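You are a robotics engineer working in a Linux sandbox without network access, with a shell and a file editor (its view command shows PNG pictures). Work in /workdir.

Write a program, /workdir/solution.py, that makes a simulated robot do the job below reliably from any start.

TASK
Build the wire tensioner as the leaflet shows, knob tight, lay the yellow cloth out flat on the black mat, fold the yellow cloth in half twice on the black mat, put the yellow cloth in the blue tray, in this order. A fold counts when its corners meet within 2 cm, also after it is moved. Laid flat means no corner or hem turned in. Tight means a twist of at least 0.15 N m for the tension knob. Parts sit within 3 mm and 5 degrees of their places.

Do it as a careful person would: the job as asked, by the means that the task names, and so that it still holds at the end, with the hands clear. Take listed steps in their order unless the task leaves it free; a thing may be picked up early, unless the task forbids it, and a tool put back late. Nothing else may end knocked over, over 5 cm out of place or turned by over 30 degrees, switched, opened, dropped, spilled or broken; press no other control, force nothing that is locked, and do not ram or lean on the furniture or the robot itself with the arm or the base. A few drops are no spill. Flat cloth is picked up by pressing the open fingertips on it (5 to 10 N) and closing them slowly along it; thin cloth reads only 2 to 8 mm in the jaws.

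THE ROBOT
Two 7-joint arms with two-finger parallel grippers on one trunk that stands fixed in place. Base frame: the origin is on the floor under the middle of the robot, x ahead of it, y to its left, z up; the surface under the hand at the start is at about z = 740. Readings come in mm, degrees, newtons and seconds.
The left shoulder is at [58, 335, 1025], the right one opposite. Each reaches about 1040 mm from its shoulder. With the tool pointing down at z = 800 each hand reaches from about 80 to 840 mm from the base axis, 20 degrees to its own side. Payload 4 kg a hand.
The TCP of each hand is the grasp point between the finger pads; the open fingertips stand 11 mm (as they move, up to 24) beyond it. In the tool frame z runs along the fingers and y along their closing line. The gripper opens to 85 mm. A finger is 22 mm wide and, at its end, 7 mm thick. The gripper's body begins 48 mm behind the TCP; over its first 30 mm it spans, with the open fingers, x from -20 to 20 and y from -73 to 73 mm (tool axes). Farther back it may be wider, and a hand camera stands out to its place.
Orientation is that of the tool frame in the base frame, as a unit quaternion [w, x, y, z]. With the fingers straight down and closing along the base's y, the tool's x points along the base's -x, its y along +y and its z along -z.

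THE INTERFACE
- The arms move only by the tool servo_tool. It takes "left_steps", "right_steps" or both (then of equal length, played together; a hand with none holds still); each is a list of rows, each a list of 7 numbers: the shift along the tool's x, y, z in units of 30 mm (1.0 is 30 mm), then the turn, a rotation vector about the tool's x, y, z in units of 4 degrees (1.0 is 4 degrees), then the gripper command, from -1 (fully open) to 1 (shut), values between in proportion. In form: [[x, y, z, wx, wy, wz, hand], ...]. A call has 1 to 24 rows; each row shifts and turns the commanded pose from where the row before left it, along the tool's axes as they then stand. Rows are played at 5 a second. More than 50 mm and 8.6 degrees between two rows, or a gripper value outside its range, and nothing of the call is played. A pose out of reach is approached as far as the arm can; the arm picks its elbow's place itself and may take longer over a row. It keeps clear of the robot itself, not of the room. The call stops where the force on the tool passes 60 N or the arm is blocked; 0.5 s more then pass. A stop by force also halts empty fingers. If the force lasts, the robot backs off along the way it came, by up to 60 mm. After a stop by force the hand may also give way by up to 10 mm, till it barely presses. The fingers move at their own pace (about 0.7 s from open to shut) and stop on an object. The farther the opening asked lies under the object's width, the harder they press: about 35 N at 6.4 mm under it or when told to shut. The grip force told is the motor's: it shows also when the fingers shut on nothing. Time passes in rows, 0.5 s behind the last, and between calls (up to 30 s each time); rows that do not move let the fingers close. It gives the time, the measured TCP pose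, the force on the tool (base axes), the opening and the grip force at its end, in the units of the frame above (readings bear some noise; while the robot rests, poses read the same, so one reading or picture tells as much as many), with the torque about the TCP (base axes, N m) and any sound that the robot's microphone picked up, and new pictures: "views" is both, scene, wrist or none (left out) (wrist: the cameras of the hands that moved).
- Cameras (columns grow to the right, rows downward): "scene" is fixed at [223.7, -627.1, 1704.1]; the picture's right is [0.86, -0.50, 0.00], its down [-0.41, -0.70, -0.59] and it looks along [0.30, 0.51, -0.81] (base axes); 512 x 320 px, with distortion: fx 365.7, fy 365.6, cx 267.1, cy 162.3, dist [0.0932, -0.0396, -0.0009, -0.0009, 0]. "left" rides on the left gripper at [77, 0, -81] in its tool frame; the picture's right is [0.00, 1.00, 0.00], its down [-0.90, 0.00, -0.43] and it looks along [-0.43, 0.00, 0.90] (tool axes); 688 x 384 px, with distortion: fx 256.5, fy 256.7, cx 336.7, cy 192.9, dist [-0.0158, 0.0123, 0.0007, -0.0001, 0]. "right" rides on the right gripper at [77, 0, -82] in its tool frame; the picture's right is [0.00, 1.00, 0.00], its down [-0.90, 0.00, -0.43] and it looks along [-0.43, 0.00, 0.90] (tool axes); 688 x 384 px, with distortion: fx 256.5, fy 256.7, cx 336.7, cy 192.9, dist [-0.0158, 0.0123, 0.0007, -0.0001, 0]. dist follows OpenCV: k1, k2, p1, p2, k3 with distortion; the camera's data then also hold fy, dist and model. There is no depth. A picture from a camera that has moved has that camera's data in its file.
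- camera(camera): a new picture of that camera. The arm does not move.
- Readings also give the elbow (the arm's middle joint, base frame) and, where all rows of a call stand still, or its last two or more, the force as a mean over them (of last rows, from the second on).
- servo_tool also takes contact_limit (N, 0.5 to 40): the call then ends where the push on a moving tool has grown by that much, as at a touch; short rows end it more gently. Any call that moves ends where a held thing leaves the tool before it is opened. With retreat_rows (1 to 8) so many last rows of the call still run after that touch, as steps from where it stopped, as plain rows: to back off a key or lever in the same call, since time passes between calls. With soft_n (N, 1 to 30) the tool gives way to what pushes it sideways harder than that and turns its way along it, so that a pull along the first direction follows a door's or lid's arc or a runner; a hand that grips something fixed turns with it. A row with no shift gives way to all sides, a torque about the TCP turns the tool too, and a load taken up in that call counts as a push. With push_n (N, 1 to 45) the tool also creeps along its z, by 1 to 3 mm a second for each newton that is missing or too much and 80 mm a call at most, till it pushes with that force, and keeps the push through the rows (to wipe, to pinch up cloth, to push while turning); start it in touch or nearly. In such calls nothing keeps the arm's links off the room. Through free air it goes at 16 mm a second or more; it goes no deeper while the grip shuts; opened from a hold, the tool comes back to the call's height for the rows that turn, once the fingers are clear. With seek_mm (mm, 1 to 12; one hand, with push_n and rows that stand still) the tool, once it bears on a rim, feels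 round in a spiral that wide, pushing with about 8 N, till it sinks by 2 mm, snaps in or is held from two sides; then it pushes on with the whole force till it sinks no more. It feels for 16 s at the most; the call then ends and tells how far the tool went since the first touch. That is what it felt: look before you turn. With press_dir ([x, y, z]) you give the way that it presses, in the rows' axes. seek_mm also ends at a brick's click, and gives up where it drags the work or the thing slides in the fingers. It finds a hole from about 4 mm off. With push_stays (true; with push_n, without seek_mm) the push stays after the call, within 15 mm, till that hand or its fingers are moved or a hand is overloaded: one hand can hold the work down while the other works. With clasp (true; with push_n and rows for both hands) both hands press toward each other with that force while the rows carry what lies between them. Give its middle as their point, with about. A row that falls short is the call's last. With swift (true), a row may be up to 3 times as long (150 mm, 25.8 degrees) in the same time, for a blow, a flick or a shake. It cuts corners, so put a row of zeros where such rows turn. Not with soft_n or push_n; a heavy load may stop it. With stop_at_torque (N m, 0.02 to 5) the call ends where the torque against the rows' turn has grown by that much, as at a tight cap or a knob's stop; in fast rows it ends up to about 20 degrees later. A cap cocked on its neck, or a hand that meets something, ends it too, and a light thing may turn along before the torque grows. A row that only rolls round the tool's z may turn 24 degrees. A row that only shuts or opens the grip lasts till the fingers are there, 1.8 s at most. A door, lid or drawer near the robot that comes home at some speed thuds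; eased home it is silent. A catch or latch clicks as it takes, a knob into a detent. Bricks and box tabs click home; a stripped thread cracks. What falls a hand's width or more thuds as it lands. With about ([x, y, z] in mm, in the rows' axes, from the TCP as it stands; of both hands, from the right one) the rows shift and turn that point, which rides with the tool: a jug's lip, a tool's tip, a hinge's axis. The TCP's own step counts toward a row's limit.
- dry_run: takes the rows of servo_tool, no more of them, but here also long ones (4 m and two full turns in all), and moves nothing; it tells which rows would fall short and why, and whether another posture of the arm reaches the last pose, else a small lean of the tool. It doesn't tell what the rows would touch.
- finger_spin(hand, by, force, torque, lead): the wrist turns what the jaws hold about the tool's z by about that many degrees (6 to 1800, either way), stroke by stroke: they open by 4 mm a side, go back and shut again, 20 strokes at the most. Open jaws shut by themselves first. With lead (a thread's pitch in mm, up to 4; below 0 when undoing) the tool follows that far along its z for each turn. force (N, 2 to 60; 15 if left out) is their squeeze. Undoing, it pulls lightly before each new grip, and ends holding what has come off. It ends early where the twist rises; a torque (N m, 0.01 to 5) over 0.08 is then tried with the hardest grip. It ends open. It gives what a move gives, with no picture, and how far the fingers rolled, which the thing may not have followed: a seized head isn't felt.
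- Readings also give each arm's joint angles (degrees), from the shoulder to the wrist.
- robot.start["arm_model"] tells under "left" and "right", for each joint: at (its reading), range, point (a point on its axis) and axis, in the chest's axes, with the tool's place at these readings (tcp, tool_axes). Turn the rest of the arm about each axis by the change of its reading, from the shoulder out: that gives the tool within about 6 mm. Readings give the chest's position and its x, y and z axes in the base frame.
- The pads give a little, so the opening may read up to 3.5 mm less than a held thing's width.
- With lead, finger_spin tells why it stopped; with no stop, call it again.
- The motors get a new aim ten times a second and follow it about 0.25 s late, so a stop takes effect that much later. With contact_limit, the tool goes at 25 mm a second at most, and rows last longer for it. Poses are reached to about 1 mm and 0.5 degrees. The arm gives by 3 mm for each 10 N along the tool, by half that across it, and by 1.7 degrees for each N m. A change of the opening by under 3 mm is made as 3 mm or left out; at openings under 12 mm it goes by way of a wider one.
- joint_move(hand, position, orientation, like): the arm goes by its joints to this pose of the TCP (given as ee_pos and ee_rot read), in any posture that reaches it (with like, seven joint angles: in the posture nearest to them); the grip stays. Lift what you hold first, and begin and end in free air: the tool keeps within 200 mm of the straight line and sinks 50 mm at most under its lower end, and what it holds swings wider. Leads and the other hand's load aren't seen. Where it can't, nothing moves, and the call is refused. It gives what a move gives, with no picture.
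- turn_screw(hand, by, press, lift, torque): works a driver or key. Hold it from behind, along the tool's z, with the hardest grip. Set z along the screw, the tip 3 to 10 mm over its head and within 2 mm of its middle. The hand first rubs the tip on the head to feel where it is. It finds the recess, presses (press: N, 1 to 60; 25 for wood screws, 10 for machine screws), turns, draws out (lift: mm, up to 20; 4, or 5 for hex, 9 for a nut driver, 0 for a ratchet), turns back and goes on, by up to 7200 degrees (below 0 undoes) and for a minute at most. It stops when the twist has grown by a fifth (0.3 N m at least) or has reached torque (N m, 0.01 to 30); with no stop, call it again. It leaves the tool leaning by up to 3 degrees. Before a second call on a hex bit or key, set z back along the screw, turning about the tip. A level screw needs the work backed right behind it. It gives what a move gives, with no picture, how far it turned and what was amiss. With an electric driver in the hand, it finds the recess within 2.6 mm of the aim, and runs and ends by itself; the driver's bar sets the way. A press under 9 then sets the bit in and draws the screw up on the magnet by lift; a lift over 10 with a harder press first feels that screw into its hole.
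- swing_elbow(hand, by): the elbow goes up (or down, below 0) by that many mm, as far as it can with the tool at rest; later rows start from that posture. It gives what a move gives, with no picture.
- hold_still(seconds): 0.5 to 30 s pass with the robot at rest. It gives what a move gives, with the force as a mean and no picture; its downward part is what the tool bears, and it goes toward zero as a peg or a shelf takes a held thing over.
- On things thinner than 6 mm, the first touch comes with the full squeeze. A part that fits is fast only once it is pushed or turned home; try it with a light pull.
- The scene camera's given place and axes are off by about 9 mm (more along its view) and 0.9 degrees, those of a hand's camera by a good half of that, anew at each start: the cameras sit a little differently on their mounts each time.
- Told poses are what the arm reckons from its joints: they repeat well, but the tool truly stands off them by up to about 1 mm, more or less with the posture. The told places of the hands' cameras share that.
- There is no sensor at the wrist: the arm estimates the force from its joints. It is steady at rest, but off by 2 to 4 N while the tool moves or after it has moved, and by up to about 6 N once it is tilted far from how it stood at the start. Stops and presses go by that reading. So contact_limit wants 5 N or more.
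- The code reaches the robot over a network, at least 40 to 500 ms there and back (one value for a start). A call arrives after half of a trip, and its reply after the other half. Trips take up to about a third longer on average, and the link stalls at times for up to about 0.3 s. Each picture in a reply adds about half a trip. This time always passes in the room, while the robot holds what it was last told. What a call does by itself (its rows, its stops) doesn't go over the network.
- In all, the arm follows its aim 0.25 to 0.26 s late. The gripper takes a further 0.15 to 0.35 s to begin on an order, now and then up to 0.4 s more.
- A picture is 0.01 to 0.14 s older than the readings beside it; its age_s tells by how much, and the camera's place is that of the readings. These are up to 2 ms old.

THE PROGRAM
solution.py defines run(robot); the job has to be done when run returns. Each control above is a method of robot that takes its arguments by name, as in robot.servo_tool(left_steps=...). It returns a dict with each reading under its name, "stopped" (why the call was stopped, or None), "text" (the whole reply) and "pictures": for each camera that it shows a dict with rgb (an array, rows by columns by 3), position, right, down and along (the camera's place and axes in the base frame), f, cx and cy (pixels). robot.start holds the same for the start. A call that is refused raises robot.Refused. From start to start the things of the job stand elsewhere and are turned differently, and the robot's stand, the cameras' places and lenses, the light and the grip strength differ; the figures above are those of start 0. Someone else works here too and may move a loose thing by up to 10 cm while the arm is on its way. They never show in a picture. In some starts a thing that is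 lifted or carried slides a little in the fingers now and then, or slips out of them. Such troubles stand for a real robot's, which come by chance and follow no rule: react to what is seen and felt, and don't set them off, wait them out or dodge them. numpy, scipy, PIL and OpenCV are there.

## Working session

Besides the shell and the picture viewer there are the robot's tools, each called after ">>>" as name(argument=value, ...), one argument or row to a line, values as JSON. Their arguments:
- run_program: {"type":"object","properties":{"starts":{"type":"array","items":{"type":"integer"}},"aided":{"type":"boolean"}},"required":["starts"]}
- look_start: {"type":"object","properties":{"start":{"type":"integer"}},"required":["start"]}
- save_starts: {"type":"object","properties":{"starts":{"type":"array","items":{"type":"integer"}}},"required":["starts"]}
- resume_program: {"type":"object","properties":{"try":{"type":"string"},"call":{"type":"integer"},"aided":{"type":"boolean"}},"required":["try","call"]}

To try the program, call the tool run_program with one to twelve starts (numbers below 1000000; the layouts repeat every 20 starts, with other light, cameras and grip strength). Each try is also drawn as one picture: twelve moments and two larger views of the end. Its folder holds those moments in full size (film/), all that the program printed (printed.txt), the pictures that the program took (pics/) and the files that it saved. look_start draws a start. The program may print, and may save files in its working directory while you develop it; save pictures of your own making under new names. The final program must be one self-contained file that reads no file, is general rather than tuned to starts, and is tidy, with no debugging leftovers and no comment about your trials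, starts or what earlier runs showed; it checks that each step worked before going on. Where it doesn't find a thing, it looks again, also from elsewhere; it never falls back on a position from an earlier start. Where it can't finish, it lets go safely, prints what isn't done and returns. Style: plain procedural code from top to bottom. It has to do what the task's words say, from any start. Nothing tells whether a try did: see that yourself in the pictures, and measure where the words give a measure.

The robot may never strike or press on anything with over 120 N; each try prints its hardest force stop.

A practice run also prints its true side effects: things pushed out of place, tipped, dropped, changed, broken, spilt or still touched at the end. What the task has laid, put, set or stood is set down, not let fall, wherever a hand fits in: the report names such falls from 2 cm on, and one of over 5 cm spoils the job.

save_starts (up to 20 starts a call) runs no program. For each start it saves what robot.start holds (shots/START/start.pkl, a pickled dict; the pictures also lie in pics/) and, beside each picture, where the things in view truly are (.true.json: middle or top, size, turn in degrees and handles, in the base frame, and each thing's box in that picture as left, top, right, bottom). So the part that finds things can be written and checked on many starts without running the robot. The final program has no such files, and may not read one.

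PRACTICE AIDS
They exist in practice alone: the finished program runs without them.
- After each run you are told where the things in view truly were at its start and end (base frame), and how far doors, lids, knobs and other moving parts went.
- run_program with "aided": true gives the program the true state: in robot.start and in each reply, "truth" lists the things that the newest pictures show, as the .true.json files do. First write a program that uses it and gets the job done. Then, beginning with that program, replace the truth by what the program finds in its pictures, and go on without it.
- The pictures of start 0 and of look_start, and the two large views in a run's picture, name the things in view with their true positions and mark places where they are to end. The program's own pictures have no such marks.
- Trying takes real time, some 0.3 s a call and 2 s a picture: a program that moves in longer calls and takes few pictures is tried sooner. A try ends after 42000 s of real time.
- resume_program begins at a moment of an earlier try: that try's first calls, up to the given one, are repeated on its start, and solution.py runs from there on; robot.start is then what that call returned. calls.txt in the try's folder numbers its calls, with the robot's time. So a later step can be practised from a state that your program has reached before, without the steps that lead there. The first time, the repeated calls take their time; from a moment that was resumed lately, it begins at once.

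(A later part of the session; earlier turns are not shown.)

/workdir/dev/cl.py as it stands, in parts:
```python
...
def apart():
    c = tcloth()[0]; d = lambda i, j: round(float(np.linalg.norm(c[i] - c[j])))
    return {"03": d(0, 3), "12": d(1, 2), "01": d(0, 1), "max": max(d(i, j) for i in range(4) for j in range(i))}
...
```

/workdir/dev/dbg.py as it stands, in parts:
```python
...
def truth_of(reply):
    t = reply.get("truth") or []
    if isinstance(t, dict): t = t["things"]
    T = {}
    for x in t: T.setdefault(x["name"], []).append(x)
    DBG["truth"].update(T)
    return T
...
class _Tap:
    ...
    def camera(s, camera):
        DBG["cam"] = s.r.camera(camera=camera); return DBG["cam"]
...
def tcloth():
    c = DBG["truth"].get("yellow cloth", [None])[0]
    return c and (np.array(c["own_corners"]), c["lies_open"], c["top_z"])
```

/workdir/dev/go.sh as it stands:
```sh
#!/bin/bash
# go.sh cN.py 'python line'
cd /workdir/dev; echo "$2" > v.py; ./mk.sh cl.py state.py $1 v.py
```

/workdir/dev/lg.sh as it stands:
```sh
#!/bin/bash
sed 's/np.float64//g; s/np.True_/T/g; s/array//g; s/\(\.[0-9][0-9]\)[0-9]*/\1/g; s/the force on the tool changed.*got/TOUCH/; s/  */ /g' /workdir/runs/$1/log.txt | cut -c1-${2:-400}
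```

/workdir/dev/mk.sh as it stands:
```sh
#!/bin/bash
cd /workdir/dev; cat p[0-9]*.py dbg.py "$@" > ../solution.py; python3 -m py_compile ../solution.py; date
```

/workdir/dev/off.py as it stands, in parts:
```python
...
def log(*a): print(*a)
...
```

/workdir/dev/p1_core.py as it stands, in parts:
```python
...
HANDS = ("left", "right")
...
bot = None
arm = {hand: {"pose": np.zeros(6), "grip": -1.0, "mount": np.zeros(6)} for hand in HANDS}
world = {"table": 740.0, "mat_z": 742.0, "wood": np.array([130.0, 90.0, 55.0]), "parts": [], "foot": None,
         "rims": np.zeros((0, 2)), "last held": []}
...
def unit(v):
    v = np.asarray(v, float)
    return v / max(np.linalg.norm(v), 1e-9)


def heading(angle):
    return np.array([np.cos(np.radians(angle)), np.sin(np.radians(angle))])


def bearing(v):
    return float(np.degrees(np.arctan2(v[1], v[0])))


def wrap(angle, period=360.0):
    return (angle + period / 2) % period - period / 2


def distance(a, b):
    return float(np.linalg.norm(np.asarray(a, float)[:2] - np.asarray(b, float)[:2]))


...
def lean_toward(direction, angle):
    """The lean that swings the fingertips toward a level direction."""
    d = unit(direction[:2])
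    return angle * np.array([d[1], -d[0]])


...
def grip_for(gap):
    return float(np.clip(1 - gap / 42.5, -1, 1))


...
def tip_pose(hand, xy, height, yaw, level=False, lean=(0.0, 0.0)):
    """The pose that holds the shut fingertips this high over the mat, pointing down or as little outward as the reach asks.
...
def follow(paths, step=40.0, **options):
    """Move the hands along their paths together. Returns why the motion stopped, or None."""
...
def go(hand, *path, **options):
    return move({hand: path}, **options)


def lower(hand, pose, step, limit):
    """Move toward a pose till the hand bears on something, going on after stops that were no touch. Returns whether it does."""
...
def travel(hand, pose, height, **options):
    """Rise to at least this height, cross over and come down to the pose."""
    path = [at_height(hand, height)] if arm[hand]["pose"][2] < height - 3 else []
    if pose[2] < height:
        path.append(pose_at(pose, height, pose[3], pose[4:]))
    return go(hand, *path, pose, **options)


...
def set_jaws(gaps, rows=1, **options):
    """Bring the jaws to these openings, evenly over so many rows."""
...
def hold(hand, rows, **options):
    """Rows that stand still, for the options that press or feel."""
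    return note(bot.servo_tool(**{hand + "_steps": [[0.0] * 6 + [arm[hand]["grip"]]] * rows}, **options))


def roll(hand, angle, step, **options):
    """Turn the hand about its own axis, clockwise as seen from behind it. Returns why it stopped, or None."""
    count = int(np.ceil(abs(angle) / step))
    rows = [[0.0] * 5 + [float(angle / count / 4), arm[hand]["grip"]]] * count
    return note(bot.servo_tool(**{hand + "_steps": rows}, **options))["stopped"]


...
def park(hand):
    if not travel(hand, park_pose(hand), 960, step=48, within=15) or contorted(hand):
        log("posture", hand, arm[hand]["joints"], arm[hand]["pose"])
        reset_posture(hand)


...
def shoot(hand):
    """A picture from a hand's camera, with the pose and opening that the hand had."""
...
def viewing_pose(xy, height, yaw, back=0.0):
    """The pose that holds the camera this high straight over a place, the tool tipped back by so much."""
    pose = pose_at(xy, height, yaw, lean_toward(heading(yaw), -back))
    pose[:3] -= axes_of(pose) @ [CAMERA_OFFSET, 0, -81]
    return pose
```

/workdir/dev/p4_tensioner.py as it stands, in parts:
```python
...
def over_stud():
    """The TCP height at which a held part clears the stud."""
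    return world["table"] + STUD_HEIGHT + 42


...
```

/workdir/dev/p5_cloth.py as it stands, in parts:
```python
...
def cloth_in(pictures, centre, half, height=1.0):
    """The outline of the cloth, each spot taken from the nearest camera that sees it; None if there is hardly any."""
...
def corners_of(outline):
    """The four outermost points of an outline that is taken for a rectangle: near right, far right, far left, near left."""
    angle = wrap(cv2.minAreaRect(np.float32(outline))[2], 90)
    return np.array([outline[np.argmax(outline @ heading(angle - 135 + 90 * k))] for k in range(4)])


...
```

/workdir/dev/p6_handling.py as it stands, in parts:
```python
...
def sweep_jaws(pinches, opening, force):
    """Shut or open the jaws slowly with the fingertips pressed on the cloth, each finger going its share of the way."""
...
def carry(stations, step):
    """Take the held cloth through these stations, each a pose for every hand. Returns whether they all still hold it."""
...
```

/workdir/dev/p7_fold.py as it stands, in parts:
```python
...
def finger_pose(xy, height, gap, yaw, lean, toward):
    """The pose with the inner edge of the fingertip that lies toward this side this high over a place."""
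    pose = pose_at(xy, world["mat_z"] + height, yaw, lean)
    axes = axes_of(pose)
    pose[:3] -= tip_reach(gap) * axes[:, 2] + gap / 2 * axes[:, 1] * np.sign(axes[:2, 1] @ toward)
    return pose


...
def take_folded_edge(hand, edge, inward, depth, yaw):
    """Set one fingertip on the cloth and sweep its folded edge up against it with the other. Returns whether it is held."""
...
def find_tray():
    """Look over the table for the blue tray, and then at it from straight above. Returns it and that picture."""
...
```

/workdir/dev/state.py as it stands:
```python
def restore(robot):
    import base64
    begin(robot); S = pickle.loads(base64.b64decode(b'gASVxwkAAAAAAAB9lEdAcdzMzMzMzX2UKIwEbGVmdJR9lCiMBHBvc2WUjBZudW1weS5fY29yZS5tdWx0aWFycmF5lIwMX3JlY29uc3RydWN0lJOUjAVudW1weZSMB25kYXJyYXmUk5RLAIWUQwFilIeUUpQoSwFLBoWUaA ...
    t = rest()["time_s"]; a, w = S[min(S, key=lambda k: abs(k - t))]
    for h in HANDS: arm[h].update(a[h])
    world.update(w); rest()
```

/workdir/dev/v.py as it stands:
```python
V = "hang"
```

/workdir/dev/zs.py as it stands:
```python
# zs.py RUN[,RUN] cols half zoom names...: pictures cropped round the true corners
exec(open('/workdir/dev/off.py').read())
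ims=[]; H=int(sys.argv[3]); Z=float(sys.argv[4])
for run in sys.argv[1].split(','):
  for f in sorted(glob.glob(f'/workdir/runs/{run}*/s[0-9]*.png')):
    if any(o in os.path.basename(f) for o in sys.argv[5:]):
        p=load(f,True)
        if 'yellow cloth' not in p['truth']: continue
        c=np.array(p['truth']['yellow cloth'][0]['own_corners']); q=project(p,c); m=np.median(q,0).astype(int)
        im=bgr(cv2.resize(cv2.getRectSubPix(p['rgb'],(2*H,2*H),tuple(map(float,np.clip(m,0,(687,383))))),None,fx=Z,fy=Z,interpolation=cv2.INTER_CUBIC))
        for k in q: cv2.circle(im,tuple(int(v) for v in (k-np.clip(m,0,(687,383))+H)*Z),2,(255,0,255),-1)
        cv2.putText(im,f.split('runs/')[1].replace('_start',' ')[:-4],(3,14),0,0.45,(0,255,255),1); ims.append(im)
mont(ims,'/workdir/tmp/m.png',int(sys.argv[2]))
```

View /workdir/tmp/m.png

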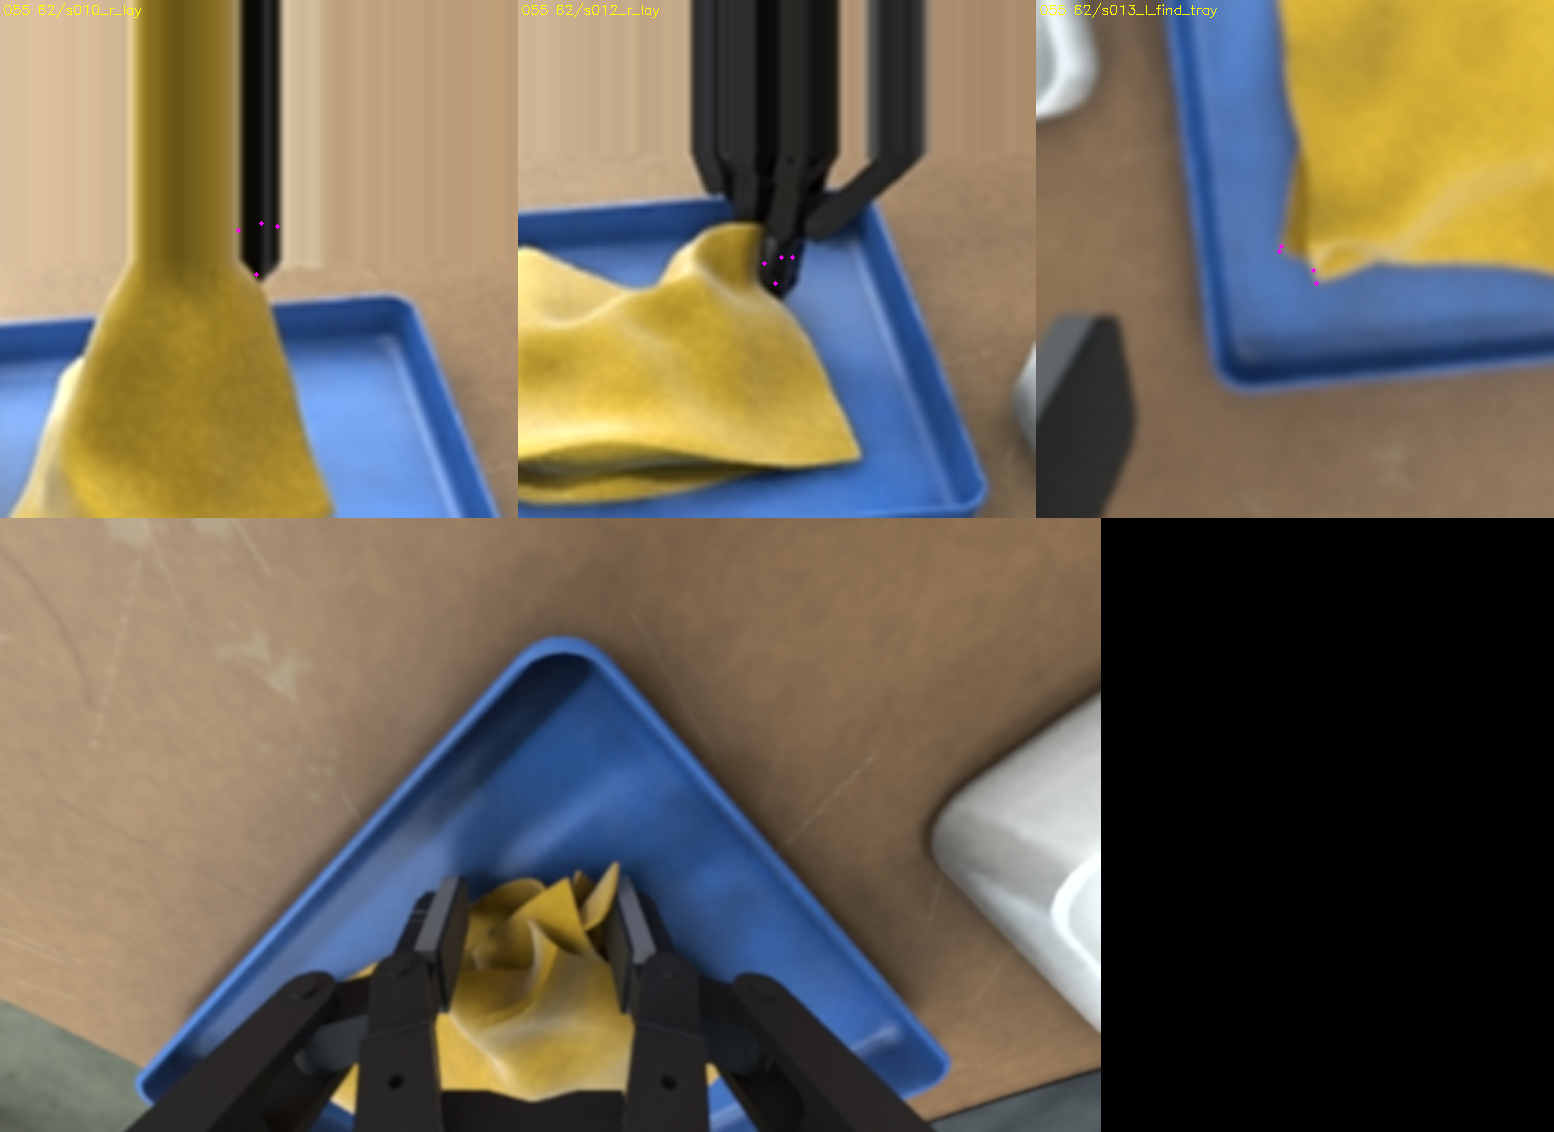

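```bash
cd /workdir/dev
cat > c26.py <<'E'
def layers(tag, cam="right"):
    if cam: truth_of(bot.camera(camera=cam))
    c = tcloth()[0][ORDER]; flat = max(distance(a, b) for a in c for b in c)
    log(tag, c[0].round().astype(int).tolist(), (c[1:] - c[0]).round().astype(int).tolist(), "xy", round(flat), "3d", apart()["max"], "open", tcloth()[1], "top", tcloth()[2], "gap", arm["left"]["gap"])
def take_stack(c, gap, push):
    inward = unit(c[2] - c[0]); yaw = 140 + wrap(bearing(inward) - 140, 180)
    start = c[0] - 20 * inward; lean = lean_toward(inward, -2)
    pose = lambda xy, h: tip_pose("left", xy, h, yaw, True, lean)
    arm["left"]["grip"] = grip_for(gap)
    travel("left", pose(start, 25), over_stud(), step=48); lower("left", pose(start, -2), 5, 7)
    here = arm["left"]["pose"]; run = (9 + gap / 2 + push) * inward
    follow({"left": [here] * 2 + [here + np.pad(run, (0, 4))]}, 4, push_n=6); shoot("left", "pushed"); layers("pushed", None)
    sweep_jaws({"left": {"gap": gap, "share": 0.5, "line": 0, "yaw": yaw}}, False, 6); shoot("left", "shut"); layers("shut", None)
    return start + run, inward, yaw
def hang_and_lay(spot, inward, yaw, end, way):
    last = yaw + wrap(bearing(-way) - bearing(inward))
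    carry([{"left": tip_pose("left", spot + on * inward, h, yaw)} for on, h in ((15, 50), (70, 150), (130, 235))], 20); layers("hung", "left")
    carry([{"left": tip_pose("left", end - back * way, h, last)} for back, h in ((180, 240), (160, 180), (75, 95), (22, 35), (0, 4))], 20); layers("laid", "left")
    set_jaws({"left": 40}, 6); shoot("left", "open"); layers("open", None)
def run(robot):
    global ORDER
    restore(robot); log("V", V)
    outline = cloth_in([shoot(h) for h in HANDS], world["mat"]["middle"], 330); ORDER = list(np.argsort(tcloth()[0][:, 2], kind="stable")); layers("start")
    park("right"); tray, _ = find_tray()
    spot, inward, yaw = take_stack(np.roll(corners_of(outline), -1, 0), *V)
    way = heading(45 + tray["yaw"]); hang_and_lay(spot, inward, yaw, tray["middle"] + 90 * way, way)
    find_tray(); layers("end", None)
E
./go.sh c26.py 'V = (30, 18)'
```

```text
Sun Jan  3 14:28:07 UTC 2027
```

>>> resume_program(
  try="048_start62",
  call=129,
  aided=true,
)

```text
start 62: the program ran to its end; ended at 334 s after 24 calls; force stops 0; side effects: none; picture: runs/056_start62/film.png
truly, at the start (base frame, mm): tensioner foot middle [730.0, -352.0, 791.0], turned -84.0 degrees; pressure disc middle [565.0, -306.0, 744.0], turned -170.0 degrees; felt pad middle [549.0, -450.0, 745.0], turned -151.0 degrees; felt pad middle [720.0, -216.0, 745.0], turned -149.0 degrees; pressure disc middle [447.0, -293.0, 744.0], turned -89.0 degrees; buffer sleeve middle [615.0, -361.0, 751.0], turned -172.0 degrees; thrust collar middle [632.0, -200.0, 744.0], turned -26.0 degrees; tension knob middle [371.0, -294.0, 748.0], turned -21.0 degrees; yellow cloth middle [722.0, 377.0, 760.0], its own corners [[750.0, 453.0, 781.0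], [636.0, 443.0, 745.0], [669.0, 293.0, 776.0], [785.0, 308.0, 745.0]], 25% lying open; black mat top [545.0, 50.0, 742.0], turned -90.0 degrees; tray top [473.0, 447.0, 744.0], turned -84.0 degrees; blue tray middle [473.0, 447.0, 752.0], turned -84.0 degrees
truly, at the end (base frame, mm): tensioner foot middle [730.0, -352.0, 791.0], turned -84.0 degrees; pressure disc middle [565.0, -306.0, 744.0], turned -170.0 degrees; felt pad middle [549.0, -450.0, 745.0], turned -151.0 degrees; felt pad middle [720.0, -216.0, 745.0], turned -149.0 degrees; pressure disc middle [447.0, -293.0, 744.0], turned -89.0 degrees; buffer sleeve middle [615.0, -361.0, 751.0], turned -172.0 degrees; thrust collar middle [632.0, -200.0, 744.0], turned -26.0 degrees; tension knob middle [371.0, -294.0, 748.0], turned -21.0 degrees; yellow cloth middle [458.0, 417.0, 758.0], its own corners [[539.0, 513.0, 759.0], [475.0, 343.0, 772.0], [520.0, 518.0, 749.0], [525.0, 517.0, 748.0]], 27% lying open; black mat top [545.0, 50.0, 742.0], turned -90.0 degrees; tray top [473.0, 447.0, 744.0], turned -84.0 degrees; blue tray middle [473.0, 447.0, 752.0], turned -84.0 degrees; white tub middle [720.0, 377.0, 760.0], turned -79.0 degrees
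```

```bash
cd /workdir/dev; ./lg.sh 056_start62 200; python3 zs.py 056 4 90 2.1 pushed shut open s007
```

```text
[288|1|s0] V (30, 18)
[288|3|s2] start [591, -96, 743] [[5, -8, 1], [1, 3, 3], [3, 8, 9]] xy 16 3d 18 open 0.28 top 765.0 gap 85.2
[293|6|s3] tray {'middle': ([473.4, 446.2]), 'sides': ([242.2, 222.1]), 'yaw': 5.71}
[304|16|s4] pushed [586, -92, 743] [[-2, -8, 3], [0, 4, 2], [-4, 10, 6]] xy 18 3d 18 open 0.27 top 764.0 gap 30.0
[313|41|s5] shut [581, -92, 743] [[-3, 0, 13], [-4, 2, 5], [-8, 5, 9]] xy 9 3d 13 open 0.26 top 774.0 gap 3.6
[317|52|s5] hung [507, -24, 743] [[-37, 12, 245], [-37, 14, 236], [-41, 17, 241]] xy 44 3d 248 open 0.15 top 1003.0 gap 3.6
[326|80|s5] laid [475, 344, 772] [[58, 173, -11], [54, 170, -20], [51, 167, -15]] xy 182 3d 183 open 0.26 top 799.0 gap 3.1
[329|87|s6] open [475, 343, 772] [[64, 170, -13], [50, 174, -24], [45, 175, -22]] xy 182 3d 183 open 0.27 top 799.0 gap 40.3
[334|90|s7] tray {'middle': ([473.7, 446.4]), 'sides': ([242. , 222.3]), 'yaw': 5.71}
[334|90|s7] end [475, 343, 772] [[64, 170, -13], [50, 174, -24], [45, 175, -23]] xy 182 3d 183 open 0.27 top 799.0 gap 85.2
```

View /workdir/tmp/m.png

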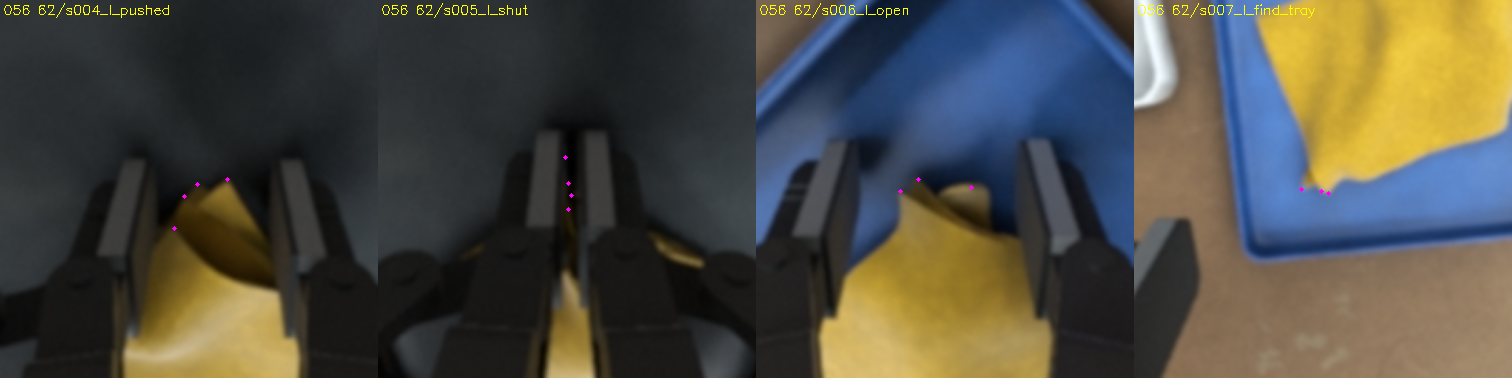

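```bash
cd /workdir/dev; cat > c27.py <<'E'
def layers(tag, cam="right"):
    if cam: truth_of(bot.camera(camera=cam))
    c = tcloth()[0][ORDER]; flat = max(distance(a, b) for a in c for b in c)
    log(tag, c[0].round().astype(int).tolist(), (c[1:] - c[0]).round().astype(int).tolist(), "xy", round(flat), "3d", apart()["max"], "open", tcloth()[1], "top", tcloth()[2], "gap", [arm[h]["gap"] for h in HANDS])
def take_stack(corners, along, depth, angle):
    creased, free = corners[:2]; far = unit(free - creased); inward = heading(bearing(far) + 90)
    yaw, side_yaw, gap = bearing(far) + 180, bearing(far) - 90, depth + 20
    spot = free - along * far + depth * inward
    park("left")
    if not take_folded_edge("right", creased + 12 * inward, far, 24, side_yaw): log("no crease")
    held = creased + 12 * inward + 24 * far; diagonal = unit(corners[3] - spot); foot = spot + ((held - spot) @ diagonal) * diagonal; away = held - foot
    def raised(a): return tip_pose("right", foot + away * np.cos(np.radians(a)), 6 + np.linalg.norm(away) * np.sin(np.radians(a)), side_yaw, lean=lean_toward(far, 20))
    carry([{"right": raised(0)}], 10)
    arm["left"]["grip"] = grip_for(gap); lean = lean_toward(inward, 2)
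    log("left", travel("left", finger_pose(spot, 30, gap, yaw, lean, inward), over_stud(), step=48)); shoot("left", "hover"); layers("hover", None)
    lower("left", finger_pose(spot, 1, gap, yaw, lean, inward), 5, 8); hold("left", 3, push_n=8, push_stays=True)
    carry([{"right": raised(a)} for a in (angle / 2, angle)], 10); shoot("left", "raised"); layers("raised", None); log(arm["right"]["pose"], raised(angle))
    sweep_jaws({"left": {"gap": gap, "share": 1.0, "line": bearing(inward), "yaw": yaw}}, False, 8); shoot("left", "shut"); layers("shut", None)
    carry([{"right": raised(a)} for a in (angle / 2, 3)], 12); set_jaws({"right": 40}); layers("freed", "left"); park("right")
    return spot, diagonal, yaw, inward, gap
def run(robot):
    global ORDER
    restore(robot); log("V", V)
    outline = cloth_in([shoot(h) for h in HANDS], world["mat"]["middle"], 330); ORDER = list(np.argsort(tcloth()[0][:, 2], kind="stable")); layers("start")
    park("right"); tray, _ = find_tray()
    spot, diagonal, yaw, inward, gap = take_stack(corners_of(outline), *V)
    way = heading(45 + tray["yaw"]); end = tray["middle"] + 72 * way; turn = wrap(bearing(-way) - bearing(diagonal)); last = yaw + turn
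    travel("right", viewing_pose((430, 60), 1100, -90, 60), over_stud(), step=48, within=15) if False else None
    carry([{"left": tip_pose("left", spot + on * diagonal, h, yaw)} for on, h in ((15, 50), (70, 150), (130, 225))], 20); layers("hung", "left")
    carry([{"left": tip_pose("left", end - back * way, h, last)} for back, h in ((180, 230), (160, 175), (75, 90), (22, 35), (0, 8))], 20); layers("laid", "left")
    sweep_jaws({"left": {"gap": gap, "share": 1.0, "line": bearing(inward) + turn, "yaw": last}}, True, 4); shoot("left", "open"); layers("open", None)
    find_tray(); layers("end", None)
E
./go.sh c27.py 'V = (27, 27, 50)'
```

```text
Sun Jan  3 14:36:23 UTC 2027
```

>>> resume_program(
  try="048_start62",
  call=129,
  aided=true,
)

```text
start 62: the program ran to its end; ended at 352 s after 36 calls; force stops 0; side effects: none; picture: runs/057_start62/film.png
truly, at the start (base frame, mm): tensioner foot middle [730.0, -352.0, 791.0], turned -84.0 degrees; pressure disc middle [565.0, -306.0, 744.0], turned -170.0 degrees; felt pad middle [549.0, -450.0, 745.0], turned -151.0 degrees; felt pad middle [720.0, -216.0, 745.0], turned -149.0 degrees; pressure disc middle [447.0, -293.0, 744.0], turned -89.0 degrees; buffer sleeve middle [615.0, -361.0, 751.0], turned -172.0 degrees; thrust collar middle [632.0, -200.0, 744.0], turned -26.0 degrees; tension knob middle [371.0, -294.0, 748.0], turned -21.0 degrees; yellow cloth middle [722.0, 377.0, 760.0], its own corners [[750.0, 453.0, 781.0], [636.0, 443.0, 745.0], [669.0, 293.0, 776.0], [785.0, 308.0, 745.0]], 25% lying open; black mat top [545.0, 50.0, 742.0], turned -90.0 degrees; tray top [473.0, 447.0, 744.0], turned -84.0 degrees; blue tray middle [473.0, 447.0, 752.0], turned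 -84.0 degrees
truly, at the end (base frame, mm): tensioner foot middle [730.0, -352.0, 791.0], turned -84.0 degrees; pressure disc middle [565.0, -306.0, 744.0], turned -170.0 degrees; felt pad middle [549.0, -450.0, 745.0], turned -151.0 degrees; felt pad middle [720.0, -216.0, 745.0], turned -149.0 degrees; pressure disc middle [447.0, -293.0, 744.0], turned -89.0 degrees; buffer sleeve middle [615.0, -361.0, 751.0], turned -172.0 degrees; thrust collar middle [632.0, -200.0, 744.0], turned -26.0 degrees; tension knob middle [371.0, -294.0, 748.0], turned -21.0 degrees; yellow cloth middle [474.0, 420.0, 756.0], its own corners [[513.0, 534.0, 745.0], [468.0, 318.0, 776.0], [508.0, 533.0, 760.0], [523.0, 536.0, 746.0]], 29% lying open; black mat top [545.0, 50.0, 742.0], turned -90.0 degrees; tray top [475.0, 447.0, 744.0], turned -84.0 degrees; blue tray middle [475.0, 447.0, 752.0], turned -84.0 degrees; white tub middle [720.0, 377.0, 760.0], turned -79.0 degrees
```

```bash
cd /workdir/dev; ./lg.sh 057_start62 200; python3 zs.py 057 3 110 2.1 hover raised shut open s008
```

```text
[288|1|s0] V (27, 27, 50)
[288|3|s2] start [591, -96, 743] [[5, -8, 1], [1, 3, 3], [3, 8, 9]] xy 16 3d 18 open 0.28 top 765.0 gap [85.2, 85.2]
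[294|6|s3] tray {'middle': ([473.6, 445.9]), 'sides': ([242.4, 222.1]), 'yaw': 5.57}
[310|43|s3] left True
[310|44|s4] hover [595, -92, 743] [[5, -8, 2], [1, 3, 3], [3, 8, 9]] xy 16 3d 18 open 0.27 top 769.0 gap [47.3, 4.1]
[317|71|s5] raised [595, -93, 743] [[5, -8, 2], [1, 4, 4], [1, 10, 11]] xy 18 3d 21 open 0.24 top 822.0 gap [48.5, 4.1]
[317|71|s5] [ 481.6 -100.1 828.2 -78.1 3.8 -20. ] [483.1 -95.5 835.7 -77.9 4.2 -19.6]
[321|86|s6] shut [587, -82, 742] [[5, -1, 1], [7, -2, 15], [-2, 19, 12]] xy 23 3d 24 open 0.22 top 823.0 gap [4.1, 4.1]
[325|108|s6] freed [587, -82, 742] [[5, -1, 1], [7, -2, 15], [-2, 19, 12]] xy 23 3d 24 open 0.26 top 766.0 gap [4.1, 40.1]
[332|137|s6] hung [543, -21, 752] [[-52, 18, 203], [-53, 24, 222], [-54, 39, 214]] xy 67 3d 229 open 0.13 top 980.0 gap [3.6, 40.1]
[341|166|s6] laid [469, 317, 775] [[41, 213, -30], [51, 212, -16], [29, 200, -19]] xy 218 3d 219 open 0.28 top 795.0 gap [3.6, 40.1]
[345|180|s7] open [468, 318, 776] [[41, 212, -31], [60, 213, -24], [46, 212, -15]] xy 221 3d 223 open 0.28 top 795.0 gap [54.0, 40.1]
[352|187|s8] tray {'middle': ([474.9, 446.4]), 'sides': ([242.5, 221.6]), 'yaw': 5.26}
[352|187|s8] end [468, 318, 776] [[45, 216, -31], [55, 218, -30], [40, 215, -16]] xy 225 3d 227 open 0.29 top 795.0 gap [85.2, 40.1]
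```

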